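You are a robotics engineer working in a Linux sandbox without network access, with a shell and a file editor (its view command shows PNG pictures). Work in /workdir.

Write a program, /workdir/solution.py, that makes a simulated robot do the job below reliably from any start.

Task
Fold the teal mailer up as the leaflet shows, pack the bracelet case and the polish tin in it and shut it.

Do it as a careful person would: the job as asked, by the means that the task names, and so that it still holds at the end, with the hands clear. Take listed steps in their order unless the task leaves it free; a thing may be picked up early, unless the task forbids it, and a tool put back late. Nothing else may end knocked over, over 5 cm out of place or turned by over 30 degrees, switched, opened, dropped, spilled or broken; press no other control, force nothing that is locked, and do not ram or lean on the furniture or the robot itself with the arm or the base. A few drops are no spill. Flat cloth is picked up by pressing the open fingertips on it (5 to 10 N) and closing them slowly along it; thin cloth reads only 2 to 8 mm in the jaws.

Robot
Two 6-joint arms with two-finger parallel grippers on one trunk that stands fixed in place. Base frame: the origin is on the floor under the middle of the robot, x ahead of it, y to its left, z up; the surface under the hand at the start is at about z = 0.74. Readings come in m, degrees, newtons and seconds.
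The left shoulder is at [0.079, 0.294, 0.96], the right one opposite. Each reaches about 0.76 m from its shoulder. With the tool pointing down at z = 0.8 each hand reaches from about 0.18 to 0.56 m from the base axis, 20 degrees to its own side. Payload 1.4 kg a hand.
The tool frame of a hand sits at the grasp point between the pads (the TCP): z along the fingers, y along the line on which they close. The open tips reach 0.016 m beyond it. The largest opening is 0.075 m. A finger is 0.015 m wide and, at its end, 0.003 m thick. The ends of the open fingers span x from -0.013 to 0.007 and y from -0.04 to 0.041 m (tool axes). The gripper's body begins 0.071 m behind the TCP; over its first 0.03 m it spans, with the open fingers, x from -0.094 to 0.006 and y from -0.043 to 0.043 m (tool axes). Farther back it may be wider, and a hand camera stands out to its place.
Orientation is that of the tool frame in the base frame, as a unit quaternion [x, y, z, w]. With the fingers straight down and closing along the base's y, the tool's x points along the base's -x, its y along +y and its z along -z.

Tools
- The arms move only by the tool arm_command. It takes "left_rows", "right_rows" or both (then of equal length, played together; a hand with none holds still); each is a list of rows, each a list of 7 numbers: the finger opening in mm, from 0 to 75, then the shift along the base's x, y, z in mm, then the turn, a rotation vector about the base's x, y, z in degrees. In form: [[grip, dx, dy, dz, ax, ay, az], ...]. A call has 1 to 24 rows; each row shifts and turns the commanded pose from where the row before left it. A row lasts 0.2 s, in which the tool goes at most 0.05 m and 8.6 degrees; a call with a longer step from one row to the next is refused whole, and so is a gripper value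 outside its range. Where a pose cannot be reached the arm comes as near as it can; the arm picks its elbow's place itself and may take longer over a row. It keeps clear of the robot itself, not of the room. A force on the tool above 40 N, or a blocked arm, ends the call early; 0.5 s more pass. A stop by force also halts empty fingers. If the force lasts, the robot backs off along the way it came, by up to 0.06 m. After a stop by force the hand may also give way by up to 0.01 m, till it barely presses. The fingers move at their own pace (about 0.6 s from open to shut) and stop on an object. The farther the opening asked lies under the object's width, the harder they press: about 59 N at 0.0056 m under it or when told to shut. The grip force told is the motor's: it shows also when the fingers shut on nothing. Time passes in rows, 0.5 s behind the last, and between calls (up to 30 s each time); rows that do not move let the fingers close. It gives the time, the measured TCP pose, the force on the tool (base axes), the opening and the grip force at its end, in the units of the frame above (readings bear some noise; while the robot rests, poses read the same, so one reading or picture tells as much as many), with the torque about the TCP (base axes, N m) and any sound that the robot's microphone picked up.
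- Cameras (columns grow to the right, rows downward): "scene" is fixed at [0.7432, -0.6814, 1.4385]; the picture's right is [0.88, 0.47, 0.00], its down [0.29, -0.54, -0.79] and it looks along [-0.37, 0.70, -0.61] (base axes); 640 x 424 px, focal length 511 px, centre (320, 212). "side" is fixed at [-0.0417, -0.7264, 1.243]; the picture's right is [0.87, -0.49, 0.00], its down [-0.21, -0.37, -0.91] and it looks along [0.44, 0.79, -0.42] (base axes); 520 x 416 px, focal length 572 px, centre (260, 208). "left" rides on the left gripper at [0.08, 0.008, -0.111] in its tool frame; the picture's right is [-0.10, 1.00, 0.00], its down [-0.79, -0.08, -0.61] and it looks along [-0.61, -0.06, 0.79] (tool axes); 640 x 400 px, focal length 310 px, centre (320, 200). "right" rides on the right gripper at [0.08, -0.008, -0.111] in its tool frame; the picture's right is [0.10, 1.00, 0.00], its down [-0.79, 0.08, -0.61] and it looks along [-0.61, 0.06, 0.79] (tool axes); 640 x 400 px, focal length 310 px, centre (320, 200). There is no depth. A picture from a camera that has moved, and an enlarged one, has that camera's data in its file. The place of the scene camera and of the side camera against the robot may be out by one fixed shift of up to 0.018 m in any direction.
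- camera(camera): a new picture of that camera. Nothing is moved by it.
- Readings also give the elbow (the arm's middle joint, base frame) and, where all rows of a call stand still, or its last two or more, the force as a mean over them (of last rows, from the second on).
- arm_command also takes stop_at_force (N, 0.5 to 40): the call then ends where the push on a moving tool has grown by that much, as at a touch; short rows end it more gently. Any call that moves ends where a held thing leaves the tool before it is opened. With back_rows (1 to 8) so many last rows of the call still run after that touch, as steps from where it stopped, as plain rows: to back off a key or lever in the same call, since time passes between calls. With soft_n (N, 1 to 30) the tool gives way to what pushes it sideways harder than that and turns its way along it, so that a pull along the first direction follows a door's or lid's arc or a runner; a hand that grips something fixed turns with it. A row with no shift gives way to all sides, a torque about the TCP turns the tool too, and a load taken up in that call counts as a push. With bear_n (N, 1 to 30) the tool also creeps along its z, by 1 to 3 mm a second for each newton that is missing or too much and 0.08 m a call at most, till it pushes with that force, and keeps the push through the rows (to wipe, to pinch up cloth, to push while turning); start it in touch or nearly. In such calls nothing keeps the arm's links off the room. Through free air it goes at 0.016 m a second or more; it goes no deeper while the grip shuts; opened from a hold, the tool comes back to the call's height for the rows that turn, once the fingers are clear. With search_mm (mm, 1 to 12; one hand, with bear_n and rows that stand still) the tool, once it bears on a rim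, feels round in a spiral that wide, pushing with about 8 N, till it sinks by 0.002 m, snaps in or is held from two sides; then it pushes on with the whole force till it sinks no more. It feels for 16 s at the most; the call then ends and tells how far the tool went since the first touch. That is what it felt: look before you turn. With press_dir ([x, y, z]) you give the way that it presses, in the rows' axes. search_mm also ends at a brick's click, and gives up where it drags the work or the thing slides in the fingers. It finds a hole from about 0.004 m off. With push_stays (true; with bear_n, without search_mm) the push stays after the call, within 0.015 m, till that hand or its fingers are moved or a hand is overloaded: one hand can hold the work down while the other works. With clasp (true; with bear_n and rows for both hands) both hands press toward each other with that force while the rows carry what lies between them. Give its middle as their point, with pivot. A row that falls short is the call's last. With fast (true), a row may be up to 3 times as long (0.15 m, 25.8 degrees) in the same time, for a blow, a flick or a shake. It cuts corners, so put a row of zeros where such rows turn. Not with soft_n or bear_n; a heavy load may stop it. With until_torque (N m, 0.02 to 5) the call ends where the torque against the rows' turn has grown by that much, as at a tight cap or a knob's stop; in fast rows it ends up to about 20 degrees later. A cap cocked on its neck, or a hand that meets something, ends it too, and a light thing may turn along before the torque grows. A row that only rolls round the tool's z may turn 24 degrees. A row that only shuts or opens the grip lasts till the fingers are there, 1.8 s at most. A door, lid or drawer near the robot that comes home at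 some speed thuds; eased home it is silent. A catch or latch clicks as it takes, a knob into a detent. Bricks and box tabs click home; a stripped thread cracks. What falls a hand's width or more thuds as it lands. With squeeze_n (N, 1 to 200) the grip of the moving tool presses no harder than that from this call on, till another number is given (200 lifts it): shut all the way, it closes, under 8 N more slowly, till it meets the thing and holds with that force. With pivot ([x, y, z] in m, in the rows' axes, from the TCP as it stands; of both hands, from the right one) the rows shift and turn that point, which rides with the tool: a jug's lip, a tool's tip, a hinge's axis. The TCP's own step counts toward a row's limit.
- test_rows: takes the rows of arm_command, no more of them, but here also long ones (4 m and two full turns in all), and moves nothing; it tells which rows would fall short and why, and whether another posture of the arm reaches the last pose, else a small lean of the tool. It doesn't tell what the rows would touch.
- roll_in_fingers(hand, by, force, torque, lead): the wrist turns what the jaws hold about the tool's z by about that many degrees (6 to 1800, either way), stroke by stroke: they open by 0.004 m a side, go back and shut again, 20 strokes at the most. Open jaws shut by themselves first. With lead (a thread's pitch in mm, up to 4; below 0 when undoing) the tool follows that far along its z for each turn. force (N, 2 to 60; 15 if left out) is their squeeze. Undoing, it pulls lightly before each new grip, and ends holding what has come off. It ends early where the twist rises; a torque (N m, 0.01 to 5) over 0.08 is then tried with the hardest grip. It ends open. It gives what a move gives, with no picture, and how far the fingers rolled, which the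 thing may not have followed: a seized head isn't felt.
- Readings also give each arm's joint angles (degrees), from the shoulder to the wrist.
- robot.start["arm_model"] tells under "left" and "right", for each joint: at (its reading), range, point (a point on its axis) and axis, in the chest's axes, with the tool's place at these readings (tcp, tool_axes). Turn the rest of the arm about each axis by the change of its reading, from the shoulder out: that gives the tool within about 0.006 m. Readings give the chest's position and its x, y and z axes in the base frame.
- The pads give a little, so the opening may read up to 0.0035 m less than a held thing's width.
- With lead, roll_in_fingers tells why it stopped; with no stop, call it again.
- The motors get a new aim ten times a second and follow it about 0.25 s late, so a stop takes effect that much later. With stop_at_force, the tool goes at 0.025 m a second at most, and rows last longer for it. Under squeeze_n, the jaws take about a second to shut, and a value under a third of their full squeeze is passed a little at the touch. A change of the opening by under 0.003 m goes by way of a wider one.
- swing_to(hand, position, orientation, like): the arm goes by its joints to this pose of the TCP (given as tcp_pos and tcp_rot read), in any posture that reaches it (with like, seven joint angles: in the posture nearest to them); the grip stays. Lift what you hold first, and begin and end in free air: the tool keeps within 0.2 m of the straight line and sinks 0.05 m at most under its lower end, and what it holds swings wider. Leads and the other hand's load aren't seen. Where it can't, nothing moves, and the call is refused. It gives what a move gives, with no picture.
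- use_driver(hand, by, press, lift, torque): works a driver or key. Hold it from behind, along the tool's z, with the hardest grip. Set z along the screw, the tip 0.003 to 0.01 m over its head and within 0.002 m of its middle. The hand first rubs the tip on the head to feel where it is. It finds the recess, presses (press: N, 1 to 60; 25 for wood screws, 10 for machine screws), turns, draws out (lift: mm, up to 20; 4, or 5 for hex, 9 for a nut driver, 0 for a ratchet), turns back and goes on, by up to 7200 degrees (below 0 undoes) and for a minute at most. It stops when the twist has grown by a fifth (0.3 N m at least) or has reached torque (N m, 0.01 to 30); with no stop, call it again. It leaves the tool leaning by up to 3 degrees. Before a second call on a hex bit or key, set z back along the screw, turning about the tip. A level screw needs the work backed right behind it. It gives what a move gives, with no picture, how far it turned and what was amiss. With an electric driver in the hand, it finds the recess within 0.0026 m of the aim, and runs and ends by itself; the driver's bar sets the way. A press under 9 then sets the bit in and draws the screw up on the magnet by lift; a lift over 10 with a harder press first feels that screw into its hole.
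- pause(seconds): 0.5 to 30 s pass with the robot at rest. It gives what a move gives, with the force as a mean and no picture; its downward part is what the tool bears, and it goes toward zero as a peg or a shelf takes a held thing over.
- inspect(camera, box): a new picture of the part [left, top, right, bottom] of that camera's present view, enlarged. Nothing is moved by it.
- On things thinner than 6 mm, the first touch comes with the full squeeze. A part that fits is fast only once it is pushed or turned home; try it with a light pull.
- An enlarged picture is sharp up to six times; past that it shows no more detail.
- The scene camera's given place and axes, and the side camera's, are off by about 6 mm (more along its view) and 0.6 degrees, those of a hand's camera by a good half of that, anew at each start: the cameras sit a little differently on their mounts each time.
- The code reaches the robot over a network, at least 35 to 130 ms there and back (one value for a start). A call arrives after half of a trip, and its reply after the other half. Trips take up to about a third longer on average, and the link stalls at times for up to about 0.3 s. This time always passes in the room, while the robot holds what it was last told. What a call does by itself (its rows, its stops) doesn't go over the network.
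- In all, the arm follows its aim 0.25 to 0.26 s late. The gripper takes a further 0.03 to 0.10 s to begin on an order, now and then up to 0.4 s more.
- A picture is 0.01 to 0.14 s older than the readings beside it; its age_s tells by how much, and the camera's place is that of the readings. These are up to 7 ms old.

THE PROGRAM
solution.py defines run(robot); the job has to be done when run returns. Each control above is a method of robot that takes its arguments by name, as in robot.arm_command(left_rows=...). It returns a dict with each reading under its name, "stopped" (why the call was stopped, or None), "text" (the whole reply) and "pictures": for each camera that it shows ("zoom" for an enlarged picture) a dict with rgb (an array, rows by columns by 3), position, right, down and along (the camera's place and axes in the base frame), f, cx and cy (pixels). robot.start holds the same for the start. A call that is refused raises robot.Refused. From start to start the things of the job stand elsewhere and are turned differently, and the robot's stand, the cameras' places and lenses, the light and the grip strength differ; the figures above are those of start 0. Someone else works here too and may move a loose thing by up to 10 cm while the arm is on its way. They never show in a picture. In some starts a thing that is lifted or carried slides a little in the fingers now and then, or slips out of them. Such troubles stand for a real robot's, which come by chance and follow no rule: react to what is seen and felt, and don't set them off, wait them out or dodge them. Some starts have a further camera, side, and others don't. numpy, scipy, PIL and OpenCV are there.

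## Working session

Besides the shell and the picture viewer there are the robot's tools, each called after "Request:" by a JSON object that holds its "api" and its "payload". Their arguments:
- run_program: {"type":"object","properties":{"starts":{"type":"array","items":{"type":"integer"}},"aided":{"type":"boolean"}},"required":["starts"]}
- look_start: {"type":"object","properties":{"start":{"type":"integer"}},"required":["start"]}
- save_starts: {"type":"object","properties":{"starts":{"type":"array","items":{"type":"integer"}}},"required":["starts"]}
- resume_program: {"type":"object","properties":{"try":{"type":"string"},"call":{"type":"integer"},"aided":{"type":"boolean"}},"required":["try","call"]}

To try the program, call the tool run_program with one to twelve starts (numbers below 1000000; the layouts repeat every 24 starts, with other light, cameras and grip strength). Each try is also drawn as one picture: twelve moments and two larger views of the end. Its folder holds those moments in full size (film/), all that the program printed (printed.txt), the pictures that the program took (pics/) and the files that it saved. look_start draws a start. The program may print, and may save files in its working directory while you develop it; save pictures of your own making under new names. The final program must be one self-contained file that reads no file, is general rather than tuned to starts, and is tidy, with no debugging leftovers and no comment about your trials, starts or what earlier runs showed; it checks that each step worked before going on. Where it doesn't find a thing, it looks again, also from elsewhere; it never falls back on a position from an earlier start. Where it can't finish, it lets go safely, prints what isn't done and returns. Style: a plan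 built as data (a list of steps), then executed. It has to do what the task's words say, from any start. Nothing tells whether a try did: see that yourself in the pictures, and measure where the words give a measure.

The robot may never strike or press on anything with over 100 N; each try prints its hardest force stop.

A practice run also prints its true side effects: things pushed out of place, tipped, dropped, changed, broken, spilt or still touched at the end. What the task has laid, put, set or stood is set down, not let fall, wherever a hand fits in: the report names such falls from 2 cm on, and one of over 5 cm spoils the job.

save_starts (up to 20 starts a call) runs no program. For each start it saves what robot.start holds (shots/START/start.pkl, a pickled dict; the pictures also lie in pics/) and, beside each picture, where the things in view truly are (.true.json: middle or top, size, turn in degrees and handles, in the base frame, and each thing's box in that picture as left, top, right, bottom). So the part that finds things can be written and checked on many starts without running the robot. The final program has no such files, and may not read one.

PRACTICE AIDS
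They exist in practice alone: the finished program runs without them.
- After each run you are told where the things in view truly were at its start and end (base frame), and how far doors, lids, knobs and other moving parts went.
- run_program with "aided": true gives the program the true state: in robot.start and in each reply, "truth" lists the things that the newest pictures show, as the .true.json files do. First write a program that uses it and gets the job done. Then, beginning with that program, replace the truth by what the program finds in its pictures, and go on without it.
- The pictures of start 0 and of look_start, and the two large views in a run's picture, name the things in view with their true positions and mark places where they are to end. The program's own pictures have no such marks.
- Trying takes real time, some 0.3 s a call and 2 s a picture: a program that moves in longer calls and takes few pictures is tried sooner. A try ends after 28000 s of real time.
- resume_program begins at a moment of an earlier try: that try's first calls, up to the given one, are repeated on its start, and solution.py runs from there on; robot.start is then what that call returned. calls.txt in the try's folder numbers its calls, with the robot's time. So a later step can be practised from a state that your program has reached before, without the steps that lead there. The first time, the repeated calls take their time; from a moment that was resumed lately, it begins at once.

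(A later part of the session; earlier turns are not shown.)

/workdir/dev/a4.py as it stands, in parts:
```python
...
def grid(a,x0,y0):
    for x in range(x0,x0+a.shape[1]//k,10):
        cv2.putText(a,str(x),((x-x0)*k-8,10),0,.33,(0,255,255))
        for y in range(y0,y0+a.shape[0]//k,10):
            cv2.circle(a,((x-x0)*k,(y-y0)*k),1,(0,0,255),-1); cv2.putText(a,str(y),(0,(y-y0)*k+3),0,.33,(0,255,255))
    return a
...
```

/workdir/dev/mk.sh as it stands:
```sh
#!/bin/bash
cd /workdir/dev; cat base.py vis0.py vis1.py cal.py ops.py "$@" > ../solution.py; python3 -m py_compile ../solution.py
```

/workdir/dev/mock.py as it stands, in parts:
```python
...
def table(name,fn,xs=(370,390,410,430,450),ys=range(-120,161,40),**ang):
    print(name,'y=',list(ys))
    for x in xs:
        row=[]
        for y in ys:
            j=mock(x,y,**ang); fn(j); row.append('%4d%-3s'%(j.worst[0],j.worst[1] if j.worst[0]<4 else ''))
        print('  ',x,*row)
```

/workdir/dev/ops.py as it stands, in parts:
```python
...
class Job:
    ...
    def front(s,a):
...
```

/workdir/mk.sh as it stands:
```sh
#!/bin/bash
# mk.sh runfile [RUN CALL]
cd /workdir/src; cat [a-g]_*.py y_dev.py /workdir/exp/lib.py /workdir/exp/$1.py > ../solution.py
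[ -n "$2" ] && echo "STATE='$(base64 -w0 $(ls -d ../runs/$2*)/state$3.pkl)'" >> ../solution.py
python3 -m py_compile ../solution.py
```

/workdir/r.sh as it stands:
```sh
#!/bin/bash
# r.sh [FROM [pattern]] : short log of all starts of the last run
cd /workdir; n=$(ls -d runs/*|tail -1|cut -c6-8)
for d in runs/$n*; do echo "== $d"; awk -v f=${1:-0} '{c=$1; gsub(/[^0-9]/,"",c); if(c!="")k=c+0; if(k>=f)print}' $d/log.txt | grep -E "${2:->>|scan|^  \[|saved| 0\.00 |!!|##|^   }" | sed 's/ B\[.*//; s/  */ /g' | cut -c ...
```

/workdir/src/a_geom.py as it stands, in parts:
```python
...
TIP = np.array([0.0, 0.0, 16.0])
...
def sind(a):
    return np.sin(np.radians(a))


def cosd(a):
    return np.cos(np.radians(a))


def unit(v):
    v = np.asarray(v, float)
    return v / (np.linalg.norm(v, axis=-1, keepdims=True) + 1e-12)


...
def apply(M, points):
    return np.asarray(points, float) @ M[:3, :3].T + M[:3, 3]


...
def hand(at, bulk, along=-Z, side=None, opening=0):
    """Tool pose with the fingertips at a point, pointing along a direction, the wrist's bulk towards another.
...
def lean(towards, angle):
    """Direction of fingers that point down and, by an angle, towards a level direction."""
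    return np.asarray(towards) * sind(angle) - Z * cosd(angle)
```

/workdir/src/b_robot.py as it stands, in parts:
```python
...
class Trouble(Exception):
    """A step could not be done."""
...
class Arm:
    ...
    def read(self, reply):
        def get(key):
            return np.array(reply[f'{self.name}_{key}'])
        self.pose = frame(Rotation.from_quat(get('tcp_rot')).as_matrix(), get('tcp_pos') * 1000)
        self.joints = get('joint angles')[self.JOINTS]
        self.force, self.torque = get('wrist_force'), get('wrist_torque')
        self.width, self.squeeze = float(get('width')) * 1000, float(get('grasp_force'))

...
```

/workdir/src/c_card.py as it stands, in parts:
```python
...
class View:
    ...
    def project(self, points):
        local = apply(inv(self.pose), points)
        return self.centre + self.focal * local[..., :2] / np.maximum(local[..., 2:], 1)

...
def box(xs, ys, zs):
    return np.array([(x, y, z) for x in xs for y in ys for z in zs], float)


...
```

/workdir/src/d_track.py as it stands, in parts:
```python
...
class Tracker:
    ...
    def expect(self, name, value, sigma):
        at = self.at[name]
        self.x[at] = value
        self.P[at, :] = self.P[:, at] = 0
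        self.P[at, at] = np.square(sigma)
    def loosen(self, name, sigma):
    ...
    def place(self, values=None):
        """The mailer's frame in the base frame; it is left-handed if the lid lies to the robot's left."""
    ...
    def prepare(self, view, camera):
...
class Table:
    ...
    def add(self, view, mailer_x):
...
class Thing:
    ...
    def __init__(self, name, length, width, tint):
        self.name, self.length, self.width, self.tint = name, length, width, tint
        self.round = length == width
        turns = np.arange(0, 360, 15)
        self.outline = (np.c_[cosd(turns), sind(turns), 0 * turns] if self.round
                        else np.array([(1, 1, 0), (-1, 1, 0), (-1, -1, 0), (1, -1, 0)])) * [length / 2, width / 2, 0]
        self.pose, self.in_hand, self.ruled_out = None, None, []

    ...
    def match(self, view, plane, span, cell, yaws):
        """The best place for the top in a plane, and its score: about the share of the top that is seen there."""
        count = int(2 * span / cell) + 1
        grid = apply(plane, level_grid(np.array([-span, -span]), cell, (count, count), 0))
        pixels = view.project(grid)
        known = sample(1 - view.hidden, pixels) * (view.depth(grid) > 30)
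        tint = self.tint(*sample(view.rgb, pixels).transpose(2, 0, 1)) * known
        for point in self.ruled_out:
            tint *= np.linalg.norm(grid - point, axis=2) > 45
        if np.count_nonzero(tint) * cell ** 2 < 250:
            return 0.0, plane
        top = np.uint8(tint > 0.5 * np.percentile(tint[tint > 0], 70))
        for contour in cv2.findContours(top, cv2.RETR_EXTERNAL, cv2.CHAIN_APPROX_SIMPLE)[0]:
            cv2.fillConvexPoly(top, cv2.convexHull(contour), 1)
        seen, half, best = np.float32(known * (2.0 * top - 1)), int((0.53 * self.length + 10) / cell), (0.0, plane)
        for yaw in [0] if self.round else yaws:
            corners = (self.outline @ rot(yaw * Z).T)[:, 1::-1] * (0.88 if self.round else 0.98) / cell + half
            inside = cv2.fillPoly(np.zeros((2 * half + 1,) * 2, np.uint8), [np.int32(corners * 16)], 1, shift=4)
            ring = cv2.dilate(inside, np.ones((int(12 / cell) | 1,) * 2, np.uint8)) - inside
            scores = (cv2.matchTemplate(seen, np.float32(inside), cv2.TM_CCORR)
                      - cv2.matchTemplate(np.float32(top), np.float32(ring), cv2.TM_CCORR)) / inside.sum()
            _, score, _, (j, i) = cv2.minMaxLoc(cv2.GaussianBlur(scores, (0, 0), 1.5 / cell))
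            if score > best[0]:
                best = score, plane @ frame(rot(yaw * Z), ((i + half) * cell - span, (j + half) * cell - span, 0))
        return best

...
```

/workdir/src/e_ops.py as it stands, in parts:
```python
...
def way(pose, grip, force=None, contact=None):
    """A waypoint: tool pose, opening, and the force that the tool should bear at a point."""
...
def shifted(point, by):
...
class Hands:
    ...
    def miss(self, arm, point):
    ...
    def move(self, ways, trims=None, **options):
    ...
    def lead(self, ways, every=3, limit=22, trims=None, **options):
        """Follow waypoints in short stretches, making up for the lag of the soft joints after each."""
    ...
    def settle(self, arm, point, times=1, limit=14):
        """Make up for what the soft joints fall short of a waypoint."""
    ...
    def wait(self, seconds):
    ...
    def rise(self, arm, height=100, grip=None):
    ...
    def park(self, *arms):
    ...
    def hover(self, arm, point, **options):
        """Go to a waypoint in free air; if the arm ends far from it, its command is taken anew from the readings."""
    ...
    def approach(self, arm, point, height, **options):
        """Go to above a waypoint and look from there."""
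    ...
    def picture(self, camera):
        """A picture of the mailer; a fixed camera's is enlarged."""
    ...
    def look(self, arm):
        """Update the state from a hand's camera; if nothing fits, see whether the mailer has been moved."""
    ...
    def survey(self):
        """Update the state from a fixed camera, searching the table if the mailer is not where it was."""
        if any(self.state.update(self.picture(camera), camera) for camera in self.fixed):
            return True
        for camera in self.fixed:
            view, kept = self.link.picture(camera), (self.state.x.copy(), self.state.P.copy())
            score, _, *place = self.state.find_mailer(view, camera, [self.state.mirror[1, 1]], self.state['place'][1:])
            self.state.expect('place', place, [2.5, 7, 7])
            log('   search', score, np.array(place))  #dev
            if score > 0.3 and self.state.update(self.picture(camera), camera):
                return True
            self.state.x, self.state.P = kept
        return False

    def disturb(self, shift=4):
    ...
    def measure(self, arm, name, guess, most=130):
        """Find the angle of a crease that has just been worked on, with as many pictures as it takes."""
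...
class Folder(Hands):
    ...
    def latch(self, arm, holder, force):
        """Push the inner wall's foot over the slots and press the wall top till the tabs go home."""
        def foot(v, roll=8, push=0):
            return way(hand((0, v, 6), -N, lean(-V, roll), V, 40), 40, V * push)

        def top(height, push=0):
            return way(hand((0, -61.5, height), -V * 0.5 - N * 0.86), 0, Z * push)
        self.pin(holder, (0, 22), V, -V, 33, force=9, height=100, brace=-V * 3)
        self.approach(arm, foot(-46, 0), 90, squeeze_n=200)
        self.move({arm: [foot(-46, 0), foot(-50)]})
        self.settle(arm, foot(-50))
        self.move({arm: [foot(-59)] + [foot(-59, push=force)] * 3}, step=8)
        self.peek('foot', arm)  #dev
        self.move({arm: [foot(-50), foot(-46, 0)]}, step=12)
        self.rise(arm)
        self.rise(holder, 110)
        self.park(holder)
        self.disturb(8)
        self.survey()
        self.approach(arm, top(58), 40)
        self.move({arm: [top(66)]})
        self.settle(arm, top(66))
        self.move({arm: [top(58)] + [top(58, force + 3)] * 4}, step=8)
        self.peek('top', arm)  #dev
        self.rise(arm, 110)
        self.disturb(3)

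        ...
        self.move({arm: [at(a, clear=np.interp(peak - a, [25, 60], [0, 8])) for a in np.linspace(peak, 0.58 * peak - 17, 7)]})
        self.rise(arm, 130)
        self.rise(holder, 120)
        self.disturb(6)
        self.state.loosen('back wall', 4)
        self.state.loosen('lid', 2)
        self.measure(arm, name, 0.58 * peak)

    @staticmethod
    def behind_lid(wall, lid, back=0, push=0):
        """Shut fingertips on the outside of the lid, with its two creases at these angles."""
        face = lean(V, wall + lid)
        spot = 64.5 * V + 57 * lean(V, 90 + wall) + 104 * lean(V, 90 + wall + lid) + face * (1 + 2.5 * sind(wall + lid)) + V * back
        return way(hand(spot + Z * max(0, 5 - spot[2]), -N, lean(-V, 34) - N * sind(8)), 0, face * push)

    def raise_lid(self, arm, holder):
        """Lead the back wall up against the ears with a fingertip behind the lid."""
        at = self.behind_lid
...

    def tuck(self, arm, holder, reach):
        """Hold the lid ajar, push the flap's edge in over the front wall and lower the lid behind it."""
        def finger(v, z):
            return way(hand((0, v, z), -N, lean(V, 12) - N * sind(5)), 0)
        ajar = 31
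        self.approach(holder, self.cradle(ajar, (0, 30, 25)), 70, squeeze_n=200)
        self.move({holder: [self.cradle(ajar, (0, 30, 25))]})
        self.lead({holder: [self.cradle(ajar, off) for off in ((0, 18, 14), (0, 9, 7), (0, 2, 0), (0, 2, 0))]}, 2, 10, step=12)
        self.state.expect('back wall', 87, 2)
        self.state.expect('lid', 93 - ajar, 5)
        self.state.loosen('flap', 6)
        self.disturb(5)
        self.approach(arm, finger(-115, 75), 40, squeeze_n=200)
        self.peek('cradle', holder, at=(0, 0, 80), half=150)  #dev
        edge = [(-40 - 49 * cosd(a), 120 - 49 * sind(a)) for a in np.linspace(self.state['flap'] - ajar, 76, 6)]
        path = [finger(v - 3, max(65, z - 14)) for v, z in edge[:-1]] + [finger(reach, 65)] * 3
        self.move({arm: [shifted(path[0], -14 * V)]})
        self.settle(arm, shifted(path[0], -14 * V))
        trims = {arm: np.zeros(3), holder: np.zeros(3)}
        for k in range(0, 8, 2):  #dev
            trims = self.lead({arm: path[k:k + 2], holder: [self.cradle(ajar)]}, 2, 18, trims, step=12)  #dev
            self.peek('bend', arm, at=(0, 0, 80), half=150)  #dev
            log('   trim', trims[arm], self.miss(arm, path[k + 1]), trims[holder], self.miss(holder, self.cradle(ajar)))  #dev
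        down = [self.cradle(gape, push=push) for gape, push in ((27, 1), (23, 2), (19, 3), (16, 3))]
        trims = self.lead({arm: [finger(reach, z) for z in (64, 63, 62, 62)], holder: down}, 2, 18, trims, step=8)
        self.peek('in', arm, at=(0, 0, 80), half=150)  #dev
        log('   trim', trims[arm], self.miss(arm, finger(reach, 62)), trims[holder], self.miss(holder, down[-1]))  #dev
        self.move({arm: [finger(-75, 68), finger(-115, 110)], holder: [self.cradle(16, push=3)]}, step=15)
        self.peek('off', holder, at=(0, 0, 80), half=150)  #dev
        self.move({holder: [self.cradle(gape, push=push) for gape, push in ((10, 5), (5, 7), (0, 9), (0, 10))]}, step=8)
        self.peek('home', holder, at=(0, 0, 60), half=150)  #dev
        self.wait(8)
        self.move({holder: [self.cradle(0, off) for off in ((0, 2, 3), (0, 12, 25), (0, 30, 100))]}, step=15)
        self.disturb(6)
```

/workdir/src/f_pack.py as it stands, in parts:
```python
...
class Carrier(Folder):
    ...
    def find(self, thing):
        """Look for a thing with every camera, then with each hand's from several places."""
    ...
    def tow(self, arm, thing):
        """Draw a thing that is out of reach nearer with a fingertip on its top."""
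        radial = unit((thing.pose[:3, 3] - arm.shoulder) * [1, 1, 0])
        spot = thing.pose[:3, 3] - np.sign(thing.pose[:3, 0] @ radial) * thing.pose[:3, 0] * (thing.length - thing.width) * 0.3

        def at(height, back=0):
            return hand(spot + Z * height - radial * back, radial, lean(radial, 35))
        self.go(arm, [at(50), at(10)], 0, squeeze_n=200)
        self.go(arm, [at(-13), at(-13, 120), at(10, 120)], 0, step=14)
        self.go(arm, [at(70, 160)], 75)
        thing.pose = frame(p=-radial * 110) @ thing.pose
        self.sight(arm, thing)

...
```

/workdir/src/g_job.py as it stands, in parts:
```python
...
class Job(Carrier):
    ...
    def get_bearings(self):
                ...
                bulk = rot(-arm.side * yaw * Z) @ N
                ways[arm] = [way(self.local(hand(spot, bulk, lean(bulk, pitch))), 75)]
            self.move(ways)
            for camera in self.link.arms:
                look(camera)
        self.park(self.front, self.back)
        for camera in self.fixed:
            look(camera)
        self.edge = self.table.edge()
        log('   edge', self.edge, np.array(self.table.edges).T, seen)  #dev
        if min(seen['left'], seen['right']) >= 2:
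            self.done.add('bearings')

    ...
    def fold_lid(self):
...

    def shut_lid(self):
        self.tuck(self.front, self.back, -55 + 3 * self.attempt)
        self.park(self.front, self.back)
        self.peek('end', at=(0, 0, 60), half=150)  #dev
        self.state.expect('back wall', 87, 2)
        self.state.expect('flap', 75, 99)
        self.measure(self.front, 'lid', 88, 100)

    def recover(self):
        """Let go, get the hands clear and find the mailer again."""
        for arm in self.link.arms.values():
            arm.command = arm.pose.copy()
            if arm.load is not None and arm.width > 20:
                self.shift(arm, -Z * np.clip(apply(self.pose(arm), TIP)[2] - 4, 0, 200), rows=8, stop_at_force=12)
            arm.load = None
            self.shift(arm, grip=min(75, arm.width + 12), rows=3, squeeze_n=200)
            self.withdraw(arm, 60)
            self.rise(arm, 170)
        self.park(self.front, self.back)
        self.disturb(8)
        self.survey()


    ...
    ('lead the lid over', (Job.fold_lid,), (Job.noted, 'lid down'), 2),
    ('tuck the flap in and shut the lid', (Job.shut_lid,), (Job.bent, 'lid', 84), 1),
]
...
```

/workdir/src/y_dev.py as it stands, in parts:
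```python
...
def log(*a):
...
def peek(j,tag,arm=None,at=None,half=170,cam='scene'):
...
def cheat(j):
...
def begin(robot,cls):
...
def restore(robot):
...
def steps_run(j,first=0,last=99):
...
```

View /workdir/pics/m.png

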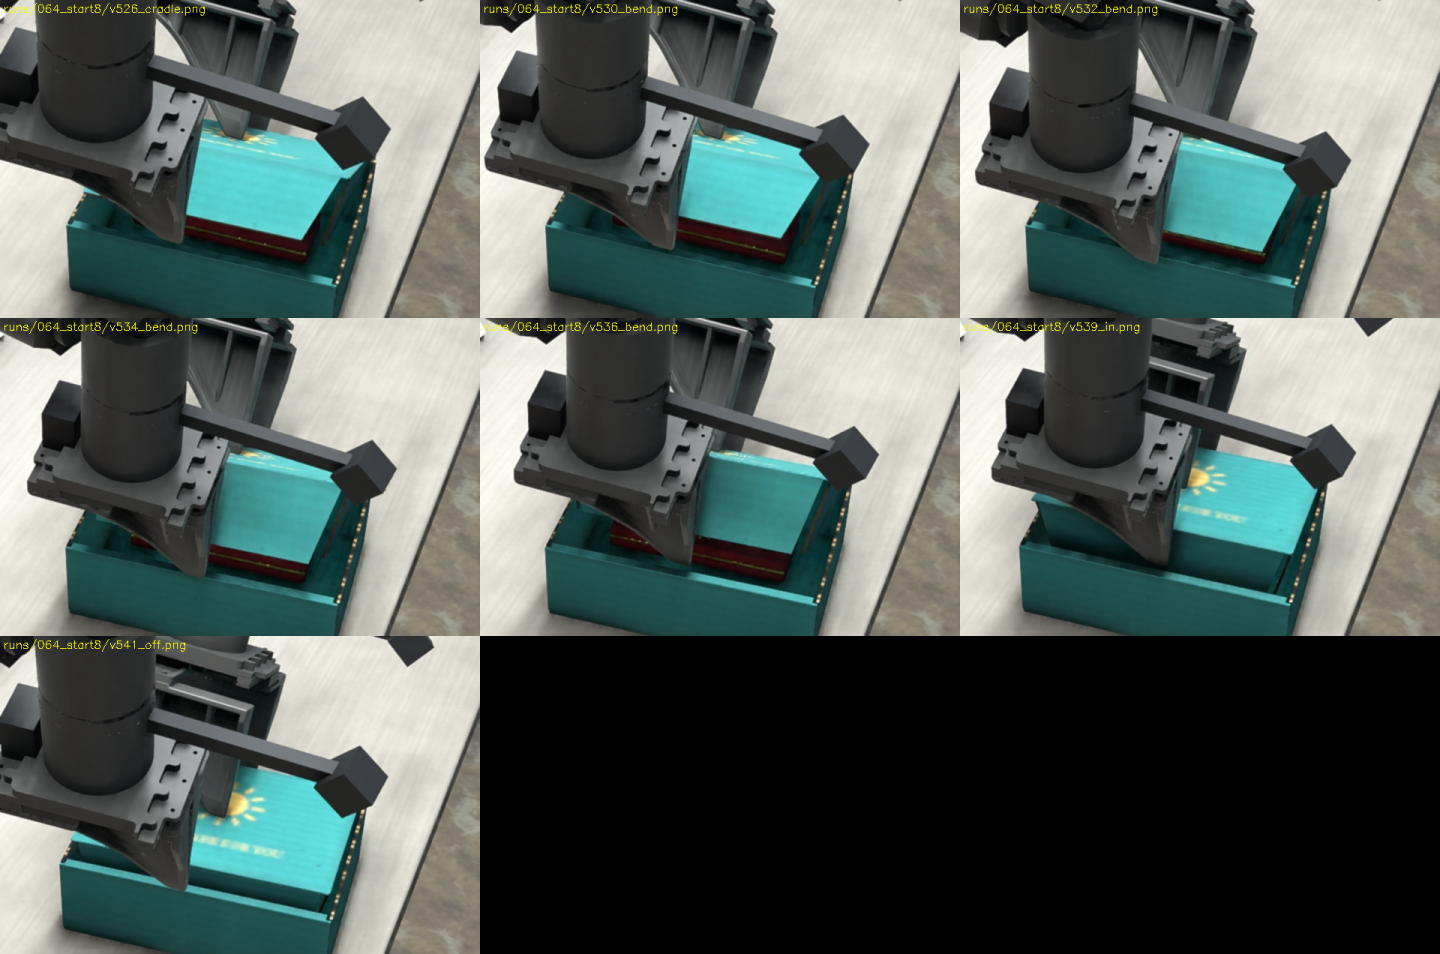

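View /workdir/runs/064_start8/film.png

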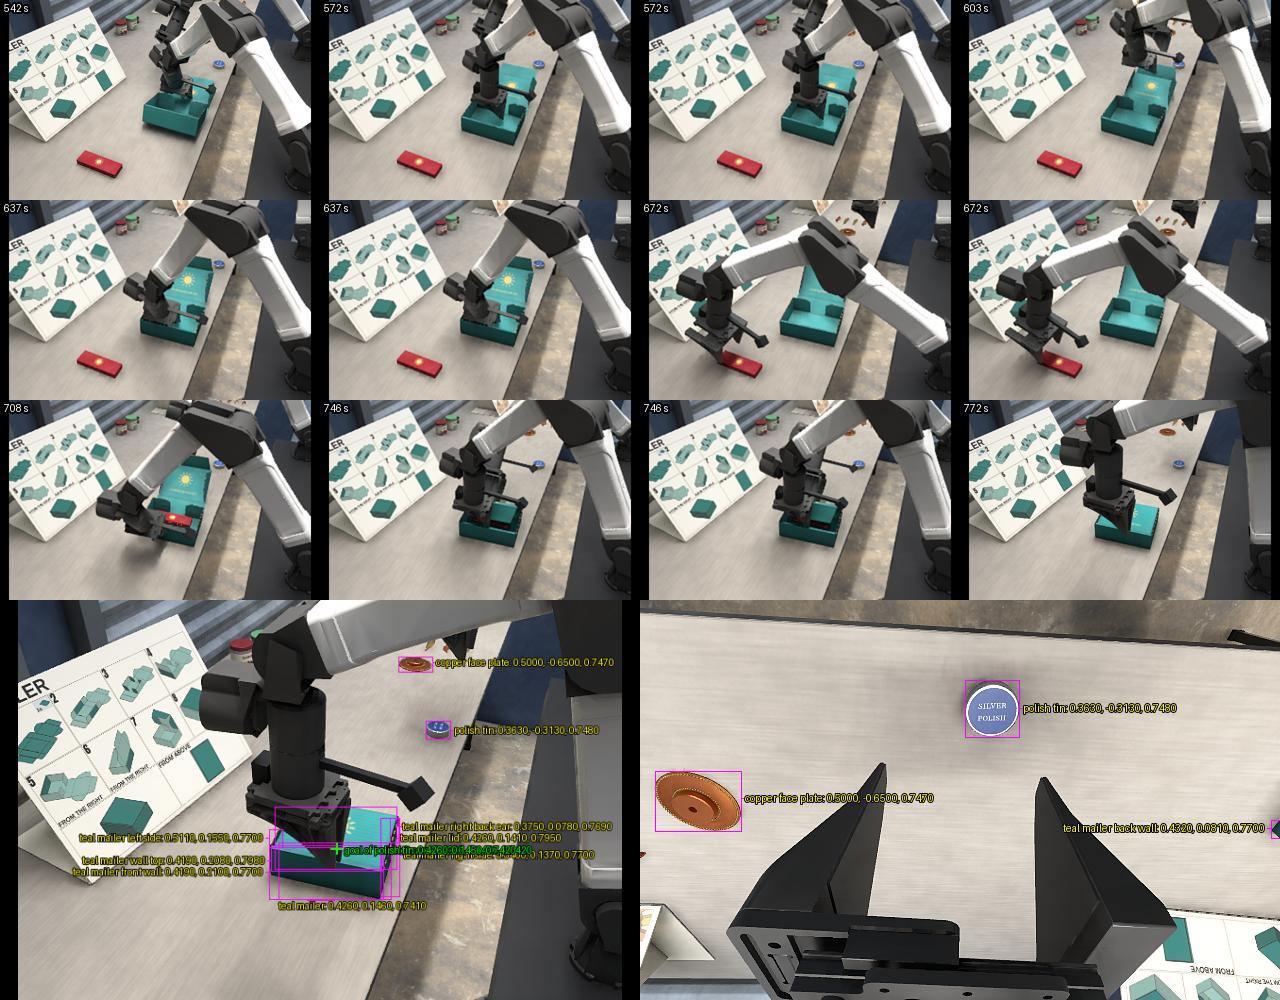

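```bash
cd /workdir
python3 - <<'Q'
s=open('src/e_ops.py').read()
i=s.index("    @staticmethod\n    def cradle")
s=s[:i]+'''    def tuck(self, arm, holder, reach):
        """Hold the lid ajar, push the flap's edge in over the front wall and lower the lid behind it."""
        def cradle(gape, off=(0, 0, 0), push=0):
            roll = max(gape + 8.5, 30)
            height = 60 + (75 * cosd(roll) - 2) * np.tan(np.radians(gape)) - 75 * sind(roll)
            pose = hand(np.add((0, 66.5, height), off), -N, lean(-V, roll) - N * sind(7), V, 75)
            return way(pose, 75, lean(V, 180 - gape) * push, apply(pose, TIP) + 37 * lean(-V, 90 + roll))

        def finger(v, z):
            return way(hand((0, v, z), -N, lean(V, 12) - N * sind(5)), 0)
        ajar, clear = 31, (0, 30, 25)
        self.approach(holder, cradle(ajar, clear), 70, squeeze_n=200)
        self.move({holder: [cradle(ajar, clear)]})
        self.lead({holder: [cradle(ajar, off) for off in ((0, 18, 14), (0, 9, 7), (0, 2, 0), (0, 2, 0))]}, 2, 10, step=12)
        self.state.expect('back wall', 87, 2)
        self.state.expect('lid', 93 - ajar, 5)
        self.state.loosen('flap', 6)
        self.disturb(5)
        self.approach(arm, finger(-115, 75), 40, squeeze_n=200)
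        self.peek('cradle', holder, at=(0, 0, 80), half=150)  #dev
        edge = [(-40 - 49 * cosd(a), 120 - 49 * sind(a)) for a in np.linspace(min(self.state['flap'], 75) - ajar, 68, 5)]
        path = [finger(v - 3, max(68, z - 14)) for v, z in edge] + [finger(reach, 68)] * 3
        self.move({arm: [shifted(path[0], -14 * V)]})
        self.settle(arm, shifted(path[0], -14 * V))
        trims = self.lead({arm: path, holder: [cradle(ajar)]}, 2, 22, step=12)
        self.peek('bent', arm, at=(0, 0, 80), half=150)  #dev
        log('   trim', trims[arm], self.miss(arm, path[-1]), trims[holder], self.miss(holder, cradle(ajar)))  #dev
        down = [cradle(gape, push=push) for gape, push in ((27, 1), (23, 2), (19, 3), (16, 3))]
        trims = self.lead({arm: [finger(reach, z) for z in (66, 64, 63, 63)], holder: down}, 2, 22, trims, step=8)
        self.peek('in', arm, at=(0, 0, 80), half=150)  #dev
        log('   trim', trims[arm], self.miss(arm, finger(reach, 63)), trims[holder], self.miss(holder, down[-1]))  #dev
        self.move({arm: [finger(-75, 68), finger(-125, 110)], holder: [cradle(14, push=2)]}, step=15)
        self.peek('off', holder, at=(0, 0, 80), half=150)  #dev
        self.state.expect('lid', 80, 5)
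        self.disturb(5)
        inside = self.measure(arm, 'flap', 90, 110) > 78
        gape = 5 if inside else ajar
        self.move({holder: [cradle(gape, push=3 * inside)] * 3}, step=8)
        self.move({holder: [cradle(gape, off) for off in ((0, 4, 5), (0, 20, 35), (0, 70, 120))]}, step=15)
        self.disturb(5)
        self.state.expect('lid', 88 if inside else 52, 7)
        if not inside:
            raise Trouble('the flap stayed outside')

    def press_lid(self, arm):
        """Press the lid's front fold down till it is flush with the wall."""
        def top(height, push=0):
            return way(hand((0, -54, height), -N, lean(-N, 5)), 0, Z * push)
        self.approach(arm, top(58), 65, squeeze_n=200)
        self.move({arm: [top(75), top(58, 1), top(58, 2)]}, step=10)
        self.settle(arm, top(57))
        self.peek('home', arm, at=(0, 0, 60), half=150)  #dev
        self.wait(6)
        self.rise(arm, 120, 75)
        self.disturb(3)
        self.state.expect('back wall', 88, 1)
        self.state.expect('lid', 92, 2)
        self.state.expect('flap', 87, 1)

    def boxed(self, camera):
        """Whether the teal in a picture fills the outline of the shut box and nothing sticks out; None if it is hidden."""
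        view = self.link.picture(camera)
        self.state.prepare(view, camera)

        def outline(grow, top):
            corners = apply(self.state.place(), box((-87 - grow, 87 + grow), (-65 - grow, 67 + grow), (-grow, top + grow)))
            hull = cv2.convexHull(np.int32(view.project(corners)))
            return cv2.fillConvexPoly(np.zeros(view.teal.shape, np.uint8), hull, 1) > 0
        shown, teal = view.hidden == 0, view.teal > 0.15
        inside, around = outline(-5, 58), outline(40, 130) & ~outline(9, 58)
        log('   boxed', camera, shown[inside].mean() * 100, shown[around].mean() * 100, teal[inside & shown].mean() * 100, (teal & around & shown).sum() / inside.sum() * 100)  #dev
        if min(shown[inside].mean(), shown[around].mean()) < 0.6:
            return None
        return teal[inside & shown].mean() > 0.75 and (teal & around & shown).sum() < 0.015 * inside.sum()
'''
open('src/e_ops.py','w').write(s)
s=open('src/g_job.py').read()
i=s.index("    def shut_lid(self)"); k=s.index("    def recover(self)")
s=s[:i]+'''    def shut_lid(self):
        if self.attempt:
            self.state.expect('back wall', 83, 6)
            self.state.expect('flap', 55, 99)
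            self.measure(self.front, 'lid', 55, 100)
            self.measure(self.front, 'flap', 55, 100)
        if self.state['back wall'] + self.state['lid'] < 115:
            self.fold_lid()
        if self.state['lid'] < 72:
            self.tuck(self.front, self.back, -55 + 3 * self.attempt)
        self.park(self.back)
        self.press_lid(self.front)
        self.hover(self.front, way(hand((70, 0, 150), -N), 75))
        self.look(self.front)
        verdicts = [self.boxed(self.front.name)]
        self.park(self.front)
        self.peek('end', at=(0, 0, 60), half=150)  #dev
        verdicts += [self.boxed(camera) for camera in self.fixed]
        if True in verdicts and False not in verdicts:
            self.done.add('shut')

'''+s[k:]
s=s.replace("(Job.bent, 'lid', 84), 1)","(Job.noted, 'shut'), 2)")
open('src/g_job.py','w').write(s)
Q
cat > exp/b.py <<'Q'
def run(robot):
    if robot.start['time']<1:
        j=begin(robot,Job); steps_run(j,0,4); return
    j=restore(robot); cheat(j); j.state.expect('flap',0,1)
    if steps_run(j,18,19):
        for t in j.things.values(): j.find(t)
        steps_run(j,20,23)
Q
./mk.sh b 063 395
```

```text
(no output)
```

Request:
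{"api": "resume_program", "payload": {"try": "063_start8", "call": 395, "aided": true}}

```text
start 8: the program ran to its end; ended at 1054 s after 497 calls; force stops 0; side effects: none; picture: runs/065_start8/film.png
truly, at the start (base frame, m): teal mailer middle [0.421, 0.046, 0.741], turned 167.0 degrees; bracelet case middle [0.548, 0.357, 0.748], turned -2.0 degrees; teal mailer inside top [0.421, 0.045, 0.742], turned 167.0 degrees; polish tin middle [0.363, -0.313, 0.748], turned 94.0 degrees; teal mailer right front ear middle [0.331, 0.161, 0.741], turned to -0.0 degrees (shut 90.0, open 0.0); teal mailer right lid wing middle [0.277, -0.111, 0.741], turned to 0.0 degrees (shut 90.0, open 0.0); teal mailer right back ear middle [0.289, -0.017, 0.741], turned to 0.0 degrees (shut 90.0, open 0.0); teal mailer right side middle [0.309, 0.072, 0.741], turned to -0.0 degrees (shut 90.0, open 0.0); teal mailer lid middle [0.379, -0.132, 0.741], turned to -0.0 degrees (shut 90.0, open 0.0); teal mailer back wall middle [0.399, -0.045, 0.741], turned to -0.0 degrees (shut 90.0, open 0.0); teal mailer front wall middle [0.442, 0.137, 0.741], turned to -0.0 degrees (shut 90.0, open 0.0); teal mailer wall top middle [0.449, 0.167, 0.741], turned to -0.0 degrees (shut 90.0, open 0.0); teal mailer inner wall middle [0.456, 0.196, 0.741], turned to -0.0 degrees (shut 90.0, open 0.0); teal mailer lid flap middle [0.359, -0.215, 0.741], turned to -0.0 degrees (shut 90.0, open 0.0); teal mailer left lid wing middle [0.479, -0.159, 0.741], turned to 0.0 degrees (shut 90.0, open 0.0); teal mailer left back ear middle [0.511, -0.069, 0.741], turned to 0.0 degrees (shut 90.0, open 0.0)
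truly, at the end (base frame, m): teal mailer middle [0.429, 0.167, 0.741], turned 174.0 degrees; bracelet case middle [0.435, 0.135, 0.75], turned -6.0 degrees; teal mailer inside top [0.429, 0.165, 0.742], turned 174.0 degrees; polish tin middle [0.36, -0.016, 0.748], turned 94.0 degrees; teal mailer wall top middle [0.435, 0.229, 0.798], turned to 90.1 degrees (shut 90.0, open 0.0); teal mailer front wall middle [0.436, 0.231, 0.77], turned to 89.5 degrees (shut 90.0, open 0.0); teal mailer inner wall middle [0.435, 0.226, 0.77], turned to 89.1 degrees (shut 90.0, open 0.0); teal mailer right side middle [0.343, 0.175, 0.77], turned to 89.2 degrees (shut 90.0, open 0.0); teal mailer right back ear middle [0.366, 0.108, 0.77], turned to 85.2 degrees (shut 90.0, open 0.0); teal mailer left side middle [0.515, 0.158, 0.77], turned to 89.2 degrees (shut 90.0, open 0.0); teal mailer left back ear middle [0.48, 0.097, 0.77], turned to 86.1 degrees (shut 90.0, open 0.0); teal mailer back wall middle [0.42, 0.076, 0.751], turned to 20.8 degrees (shut 90.0, open 0.0); teal mailer right lid wing middle [0.332, 0.007, 0.807], turned to 93.4 degrees (shut 90.0, open 0.0); teal mailer lid middle [0.412, -0.006, 0.786], turned to 3.7 degrees (shut 90.0, open 0.0); teal mailer lid flap middle [0.406, -0.065, 0.836], turned to 55.4 degrees (shut 90.0, open 0.0); teal mailer left lid wing middle [0.491, -0.008, 0.807], turned to 102.1 degrees (shut 90.0, open 0.0)
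truly, parts that move: teal mailer right front ear turns from 90 (shut) to 0 (open) degrees: -0 at the start, -0 to 89.6 on the way, 89.6 at the end; teal mailer right lid wing turns from 90 (shut) to 0 (open) degrees: 0 at the start, 0 to 102.5 on the way, 93.4 at the end; teal mailer right back ear turns from 90 (shut) to 0 (open) degrees: 0 at the start, 0 to 89.4 on the way, 85.2 at the end; teal mailer right side turns from 90 (shut) to 0 (open) degrees: -0 at the start, -0 to 89.6 on the way, 89.2 at the end; teal mailer lid turns from 90 (shut) to 0 (open) degrees: -0 at the start, -0.7 to 19.4 on the way, 3.7 at the end; teal mailer back wall turns from 90 (shut) to 0 (open) degrees: -0 at the start, -0 to 85.8 on the way, 20.8 at the end; teal mailer front wall turns from 90 (shut) to 0 (open) degrees: -0 at the start, -0 to 89.6 on the way, 89.5 at the end; teal mailer wall top turns from 90 (shut) to 0 (open) degrees: -0 at the start, -0 to 90.5 on the way, 90.1 at the end
FAILED 21 pack the polish tin the hand could not get over the polish tin
```

```bash
cd /workdir; ./r.sh 395 '.' | grep -v "^[0-9]* \(left\|right\|scene\|side\) 0\.[5-9]" | head -120 | cut -c1-130
```

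```text
== runs/065_start8
404 >> under F [0. 0. 0.] tip [ 14. 283. 5.] w 0.4
 trim [-1.2 2.5 2.7] [-0.7 -0.4 0.4]
415 >> peak flap=109 fw=102 tilt 15 F [ 3. 2. -0.] tip [ 16. 234. 35.] w 0.4
 scan flap 67.5 true 62.9 margin 6.6
saved 419 t 602.2
## 19 fold the back wall up t=602
430 >> up lid=19 bw=86 nbe=89 fbe=89 tilt 4 F [3. 6. 1.] tip [ -0. 38. 163.] w 0.4
saved 434 t 631.2
 thing bra 0.88 [521. 380.] err [-27. 23. 0.] tilt 0
 thing pol 0.84 [ 366. -299.] err [ 3. 14. 0.] tilt 0
## 20 pack the bracelet case t=631
 thing bra 0.81 [520. 383.] err [-28. 26. 0.] tilt 0
 thing bra 0.75 [544. 382.] err [-4. 25. 0.] tilt 0
 thing bra 0.53 [499. 381.] err [-49. 24. 0.] tilt 0
 thing bra 0.83 [520. 382.] err [-28. 25. 0.] tilt 0
 thing bra 0.67 [520. 381.] err [-28. 24. 0.] tilt 0
461 left 0.00 lid=6/11~1
 in hand 0.0 [39.7 -1.2 0. ] 41.4
469 >> set F [-0. -0. 2.] tip [ 0. 27. 7.] w 41.4
 thing bra 0.84 [413. 122.] err [-14. 18. -2.] tilt 0
saved 474 t 662.2
## 21 pack the polish tin t=662
 thing pol 0.82 [ 370. -300.] err [ 7. 13. 0.] tilt 0
 thing pol 0.82 [ 371. -300.] err [ 8. 13. 0.] tilt 0
 in hand 0.2 [ 3.4 -2.6 0. ] 50.0
491 >> set flap=65 F [-1. 1. 3.] tip [ 64. 140. 7.] w 50.0
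 thing pol 0.84 [356. 0.] err [-4. 16. 0.] tilt 0
!! trouble the polish tin is not where it was seen
506 scene 0.00 bw=21/32~0 lid=4/7~1 flap=55/63~0 nw=93/102~0
507 side 0.00 bw=21/32~0 flap=55/63~0 nw=93/102~0
 search 0.2 [ -6. 414. 184.]
 search 0.6 [-15. 390. 84.]
510 side 0.00 bw=21/32~0 flap=55/63~0 nw=93/102~0
 thing pol 0.49 [ 201. -403.] err [-159. -387. 0.] tilt 0
 [515] right hand out of reach, approached as far as the arm can: row 5 (row 5: the arm would meet the robot's body; short by 0.02
 [516] right hand out of reach, approached as far as the arm can: row 1 (row 1: the arm would meet the robot's body; short by 0.02
 [517] right hand out of reach, approached as far as the arm can: row 1 (row 1: the arm would meet the robot's body; short by 0.02
 [518] right hand out of reach, approached as far as the arm can: row 1 (row 1: the arm would meet the robot's body; short by 0.02
 [519] right hand out of reach, approached as far as the arm can: row 1 (row 1: the arm would meet the robot's body; short by 0.01
 [520] right hand out of reach, approached as far as the arm can: row 1 (row 1: the arm would meet the robot's body; short by 0.01
 [521] right hand out of reach, approached as far as the arm can: row 1 (row 1: the arm would meet the robot's body; short by 0.01
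 [522] right hand out of reach, approached as far as the arm can: row 1 (row 1: the arm would meet the robot's body; short by 0.01
 [523] right hand out of reach, approached as far as the arm can: row 1 (row 1: the arm would meet the robot's body; short by 0.03
 [524] right hand out of reach, approached as far as the arm can: row 1 (row 1: the arm would meet the robot's body; short by 0.03
 [525] right hand out of reach, approached as far as the arm can: row 1 (row 1: the arm would meet the robot's body; short by 0.03
 [526] right hand out of reach, approached as far as the arm can: row 1 (row 1: the arm would meet the robot's body; short by 0.03
 [528] right hand out of reach, approached as far as the arm can: row 1 (row 1: the arm would meet the robot's body; short by 0.03
 [529] right hand out of reach, approached as far as the arm can: row 1 (row 1: the arm would meet the robot's body; short by 0.03
 [530] right hand out of reach, approached as far as the arm can: row 1 (row 1: the arm would meet the robot's body; short by 0.03
 [531] right hand out of reach, approached as far as the arm can: row 1 (row 1: the arm would meet the robot's body; short by 0.03
 [532] right hand out of reach, approached as far as the arm can: row 1 (row 1: the arm would meet the robot's body; short by 0.01
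 [533] right hand out of reach, approached as far as the arm can: row 1 (row 1: the arm would meet the robot's body; short by 0.01
 [534] right hand out of reach, approached as far as the arm can: row 1 (row 1: the arm would meet the robot's body; short by 0.01
 [535] right hand out of reach, approached as far as the arm can: row 1 (row 1: the arm would meet the robot's body; short by 0.01
 [536] right hand out of reach, approached as far as the arm can: row 1 (row 1: the arm would meet the robot's body; short by 0.03
 [537] right hand out of reach, approached as far as the arm can: row 1 (row 1: the arm would meet the robot's body; short by 0.03
 [538] right hand out of reach, approached as far as the arm can: row 1 (row 1: the arm would meet the robot's body; short by 0.03
 [539] right hand out of reach, approached as far as the arm can: row 1 (row 1: the arm would meet the robot's body; short by 0.03
 [541] right hand out of reach, approached as far as the arm can: row 1 (row 1: the arm would meet the robot's body; short by 0.01
 [542] right hand out of reach, approached as far as the arm can: row 1 (row 1: the arm would meet the robot's body; short by 0.01
 [543] right hand out of reach, approached as far as the arm can: row 1 (row 1: the arm would meet the robot's body; short by 0.01
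 [544] right hand out of reach, approached as far as the arm can: row 1 (row 1: the arm would meet the robot's body; short by 0.01
 [545] right hand out of reach, approached as far as the arm can: row 1 (row 1: the arm would meet the robot's body; short by 0.01
 [546] right hand out of reach, approached as far as the arm can: row 1 (row 1: the arm would meet the robot's body; short by 0.01
 [547] right hand out of reach, approached as far as the arm can: row 1 (row 1: the arm would meet the robot's body; short by 0.01
 [548] right hand out of reach, approached as far as the arm can: row 1 (row 1: the arm would meet the robot's body; short by 0.01
 [549] right hand out of reach, approached as far as the arm can: row 1 (row 1: the arm would meet the robot's body; short by 0.00
 [550] right hand out of reach, approached as far as the arm can: row 1 (row 1: the arm would meet the robot's body; short by 0.00
 [551] right hand out of reach, approached as far as the arm can: row 1 (row 1: the arm would meet the robot's body; short by 0.00
 [552] right hand out of reach, approached as far as the arm can: row 1 (row 1: the arm would meet the robot's body; short by 0.00
 [554] right hand out of reach, approached as far as the arm can: row 1 (row 1: the arm would meet the robot's body; short by 0.03
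 [555] right hand out of reach, approached as far as the arm can: row 1 (row 1: the arm would meet the robot's body; short by 0.03
 [556] right hand out of reach, approached as far as the arm can: row 1 (row 1: the arm would meet the robot's body; short by 0.03
 [557] right hand out of reach, approached as far as the arm can: row 1 (row 1: the arm would meet the robot's body; short by 0.03
 [558] right hand out of reach, approached as far as the arm can: row 1 (row 1: the arm would meet the robot's body; short by 0.01
 [559] right hand out of reach, approached as far as the arm can: row 1 (row 1: the arm would meet the robot's body; short by 0.01
 [560] right hand out of reach, approached as far as the arm can: row 1 (row 1: the arm would meet the robot's body; short by 0.01
 [561] right hand out of reach, approached as far as the arm can: row 1 (row 1: the arm would meet the robot's body; short by 0.01
 [562] right hand out of reach, approached as far as the arm can: row 1 (row 1: the arm would meet the robot's body; short by 0.03
 [563] right hand out of reach, approached as far as the arm can: row 1 (row 1: the arm would meet the robot's body; short by 0.03
 [564] right hand out of reach, approached as far as the arm can: row 1 (row 1: the arm would meet the robot's body; short by 0.03
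 [565] right hand out of reach, approached as far as the arm can: row 1 (row 1: the arm would meet the robot's body; short by 0.03
 [567] right hand out of reach, approached as far as the arm can: row 1 (row 1: the arm would meet the robot's body; short by 0.01
 [568] right hand out of reach, approached as far as the arm can: row 1 (row 1: the arm would meet the robot's body; short by 0.01
 [569] right hand out of reach, approached as far as the arm can: row 1 (row 1: the arm would meet the robot's body; short by 0.01
 [570] right hand out of reach, approached as far as the arm can: row 1 (row 1: the arm would meet the robot's body; short by 0.01
 [571] right hand out of reach, approached as far as the arm can: row 1 (row 1: the arm would meet the robot's body; short by 0.01
 [572] right hand out of reach, approached as far as the arm can: row 1 (row 1: the arm would meet the robot's body; short by 0.01
 [573] right hand out of reach, approached as far as the arm can: row 1 (row 1: the arm would meet the robot's body; short by 0.01
 [574] right hand out of reach, approached as far as the arm can: row 1 (row 1: the arm would meet the robot's body; short by 0.01
 [575] right hand out of reach, approached as far as the arm can: row 1 (row 1: the arm would meet the robot's body; short by 0.00
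 [576] right hand out of reach, approached as far as the arm can: row 1 (row 1: the arm would meet the robot's body; short by 0.00
 [577] right hand out of reach, approached as far as the arm can: row 1 (row 1: the arm would meet the robot's body; short by 0.00
 [578] right hand out of reach, approached as far as the arm can: row 1 (row 1: the arm would meet the robot's body; short by 0.00
 [580] right hand out of reach, approached as far as the arm can: row 1 (row 1: the arm would meet the robot's body; short by 0.03
 [581] right hand out of reach, approached as far as the arm can: row 1 (row 1: the arm would meet the robot's body; short by 0.03
 [582] right hand out of reach, approached as far as the arm can: row 1 (row 1: the arm would meet the robot's body; short by 0.03
 [583] right hand out of reach, approached as far as the arm can: row 1 (row 1: the arm would meet the robot's body; short by 0.03
 [584] right hand out of reach, approached as far as the arm can: row 1 (row 1: the arm would meet the robot's body; short by 0.01
 [585] right hand out of reach, approached as far as the arm can: row 1 (row 1: the arm would meet the robot's body; short by 0.01
 [586] right hand out of reach, approached as far as the arm can: row 1 (row 1: the arm would meet the robot's body; short by 0.01
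 [587] right hand out of reach, approached as far as the arm can: row 1 (row 1: the arm would meet the robot's body; short by 0.01
 [588] right hand out of reach, approached as far as the arm can: row 1 (row 1: the arm would meet the robot's body; short by 0.03
 [589] right hand out of reach, approached as far as the arm can: row 1 (row 1: the arm would meet the robot's body; short by 0.03
 [590] right hand out of reach, approached as far as the arm can: row 1 (row 1: the arm would meet the robot's body; short by 0.03
 [591] right hand out of reach, approached as far as the arm can: row 1 (row 1: the arm would meet the robot's body; short by 0.03
 [593] right hand out of reach, approached as far as the arm can: row 1 (row 1: the arm would meet the robot's body; short by 0.01
 [594] right hand out of reach, approached as far as the arm can: row 1 (row 1: the arm would meet the robot's body; short by 0.01
 [595] right hand out of reach, approached as far as the arm can: row 1 (row 1: the arm would meet the robot's body; short by 0.01
 [596] right hand out of reach, approached as far as the arm can: row 1 (row 1: the arm would meet the robot's body; short by 0.01
 [597] right hand out of reach, approached as far as the arm can: row 1 (row 1: the arm would meet the robot's body; short by 0.01
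 [598] right hand out of reach, approached as far as the arm can: row 1 (row 1: the arm would meet the robot's body; short by 0.01
 [599] right hand out of reach, approached as far as the arm can: row 1 (row 1: the arm would meet the robot's body; short by 0.01
 [600] right hand out of reach, approached as far as the arm can: row 1 (row 1: the arm would meet the robot's body; short by 0.01
 [601] right hand out of reach, approached as far as the arm can: row 1 (row 1: the arm would meet the robot's body; short by 0.00
 [602] right hand out of reach, approached as far as the arm can: row 1 (row 1: the arm would meet the robot's body; short by 0.00
 [603] right hand out of reach, approached as far as the arm can: row 1 (row 1: the arm would meet the robot's body; short by 0.00
 [604] right hand out of reach, approached as far as the arm can: row 1 (row 1: the arm would meet the robot's body; short by 0.00
 [606] right hand out of reach, approached as far as the arm can: row 1 (row 1: the arm would meet the robot's body; short by 0.03
```

View /workdir/runs/065_start8/film.png

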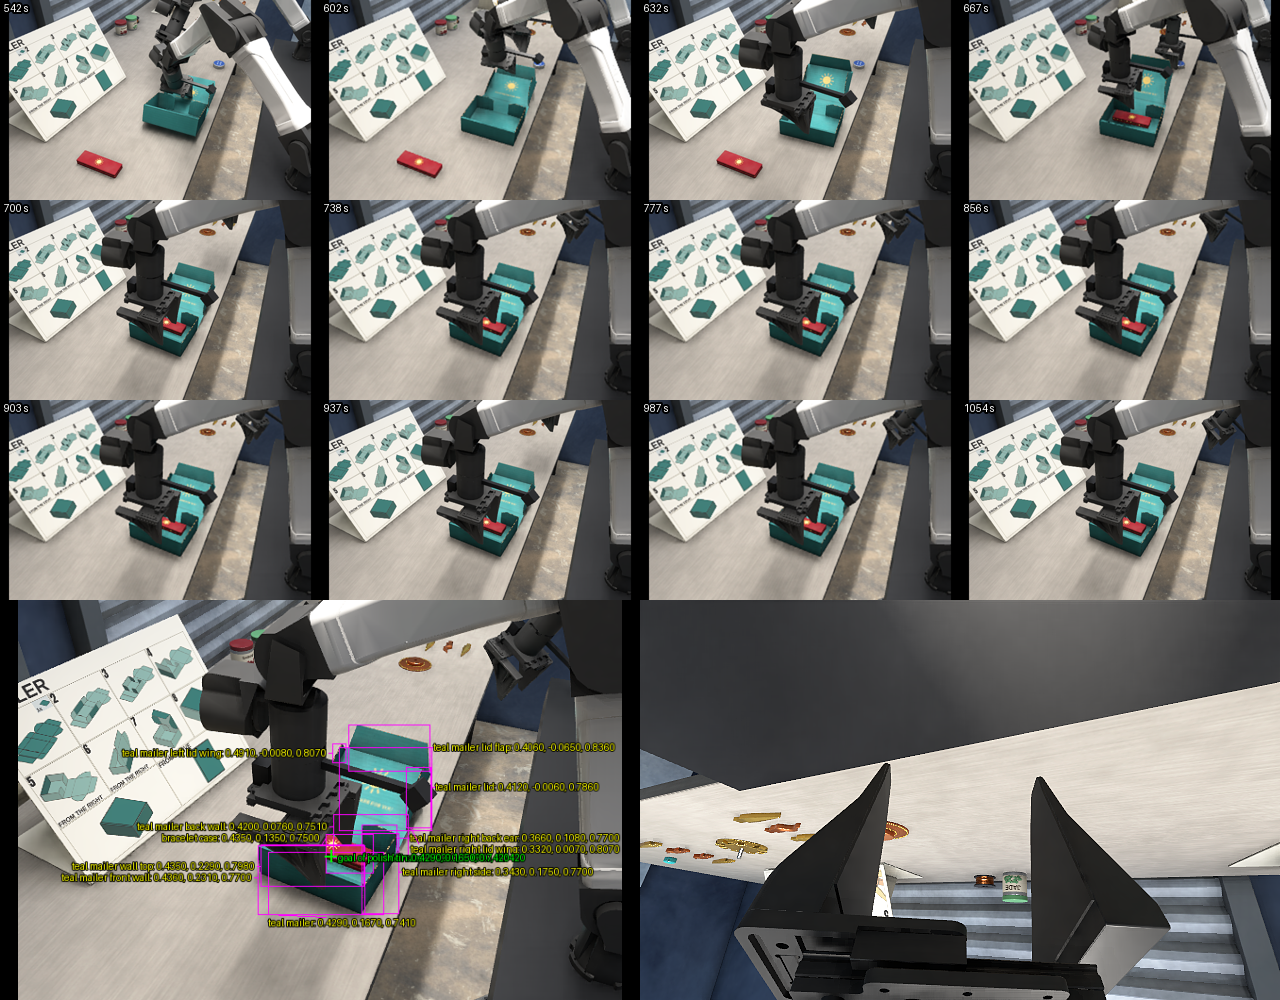

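```bash
cd /workdir; python3 - <<'Q'
s=open('src/d_track.py').read()
s=s.replace("self.pose, self.in_hand, self.ruled_out = None, None, []","self.pose, self.in_hand, self.ruled_out, self.edge = None, None, [], 150")
s=s.replace("""        for point in self.ruled_out:
""","""        tint *= (grid[..., 0] > self.edge - 25) & (grid[..., 0] < 760) & (abs(grid[..., 1]) < 620)
        for point in self.ruled_out:
""")
open('src/d_track.py','w').write(s)
s=open('src/g_job.py').read()
s=s.replace("""        self.edge = self.table.edge()
""","""        self.edge = self.table.edge()
        for thing in self.things.values():
            thing.edge = self.edge
""")
s=s.replace("""        self.disturb(8)
        self.survey()


# Each""","""        self.disturb(8)
        self.state.loosen('creases', 2)
        self.survey()


# Each""")
open('src/g_job.py','w').write(s)
s=open('src/f_pack.py').read()
s=s.replace("""        radial = unit((thing.pose[:3, 3] - arm.shoulder) * [1, 1, 0])
        spot =""","""        radial = unit((thing.pose[:3, 3] - arm.shoulder) * [1, 1, 0])
        if not 380 < radial @ (thing.pose[:3, 3] - arm.shoulder) < 720:
            thing.ruled_out.append(thing.pose[:3, 3])
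            raise Trouble(f'the {thing.name} cannot be reached')
        spot =""")
open('src/f_pack.py','w').write(s)
s=open('src/e_ops.py').read()
s=s.replace("""        for camera in self.fixed:
            view, kept =""","""        self.state.loosen('creases', 3)
        for camera in self.fixed:
            view, kept =""")
open('src/e_ops.py','w').write(s)
Q
cat > r.sh <<'Q'
#!/bin/bash
# r.sh [FROM [pattern [TO]]] : short log of all starts of the last run (S=start to pick one, R=run)
cd /workdir; n=${R:-$(ls -d runs/*|tail -1|cut -c6-8)}
for d in runs/${n}_start${S:-*}; do echo "== $d"; awk -v f=${1:-0} -v t=${3:-99999} '{c=$1; gsub(/[^0-9]/,"",c); if(c!="")k=c+0; if(k>=f&&k<=t)print}' $d/log.txt | grep -E "${2:->>|scan|^  \[|saved| 0\.00 |!!|##|^   }" | sed 's/ B\[.*//; s/  */ /g; s/ hand out of reach, approached as far as the arm can: row [0-9]* (row [0-9]*: the arm/ OOR/; s/\. / /g; s/\.\]/]/g' | awk '{k=$2 $3 $4; if($3=="OOR"&&k==p){n++;next} if(n)print "   (+" n ")"; n=0; p=k; print}' | cut -c1-150 | head -${H:-150}; done
Q
cat > exp/b.py <<'Q'
def run(robot):
    if robot.start['time']<1:
        j=begin(robot,Job); steps_run(j,0,7); return
    j=restore(robot); steps_run(j,FIRST,LAST)
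Q
./mk.sh b
```

```text
(no output)
```

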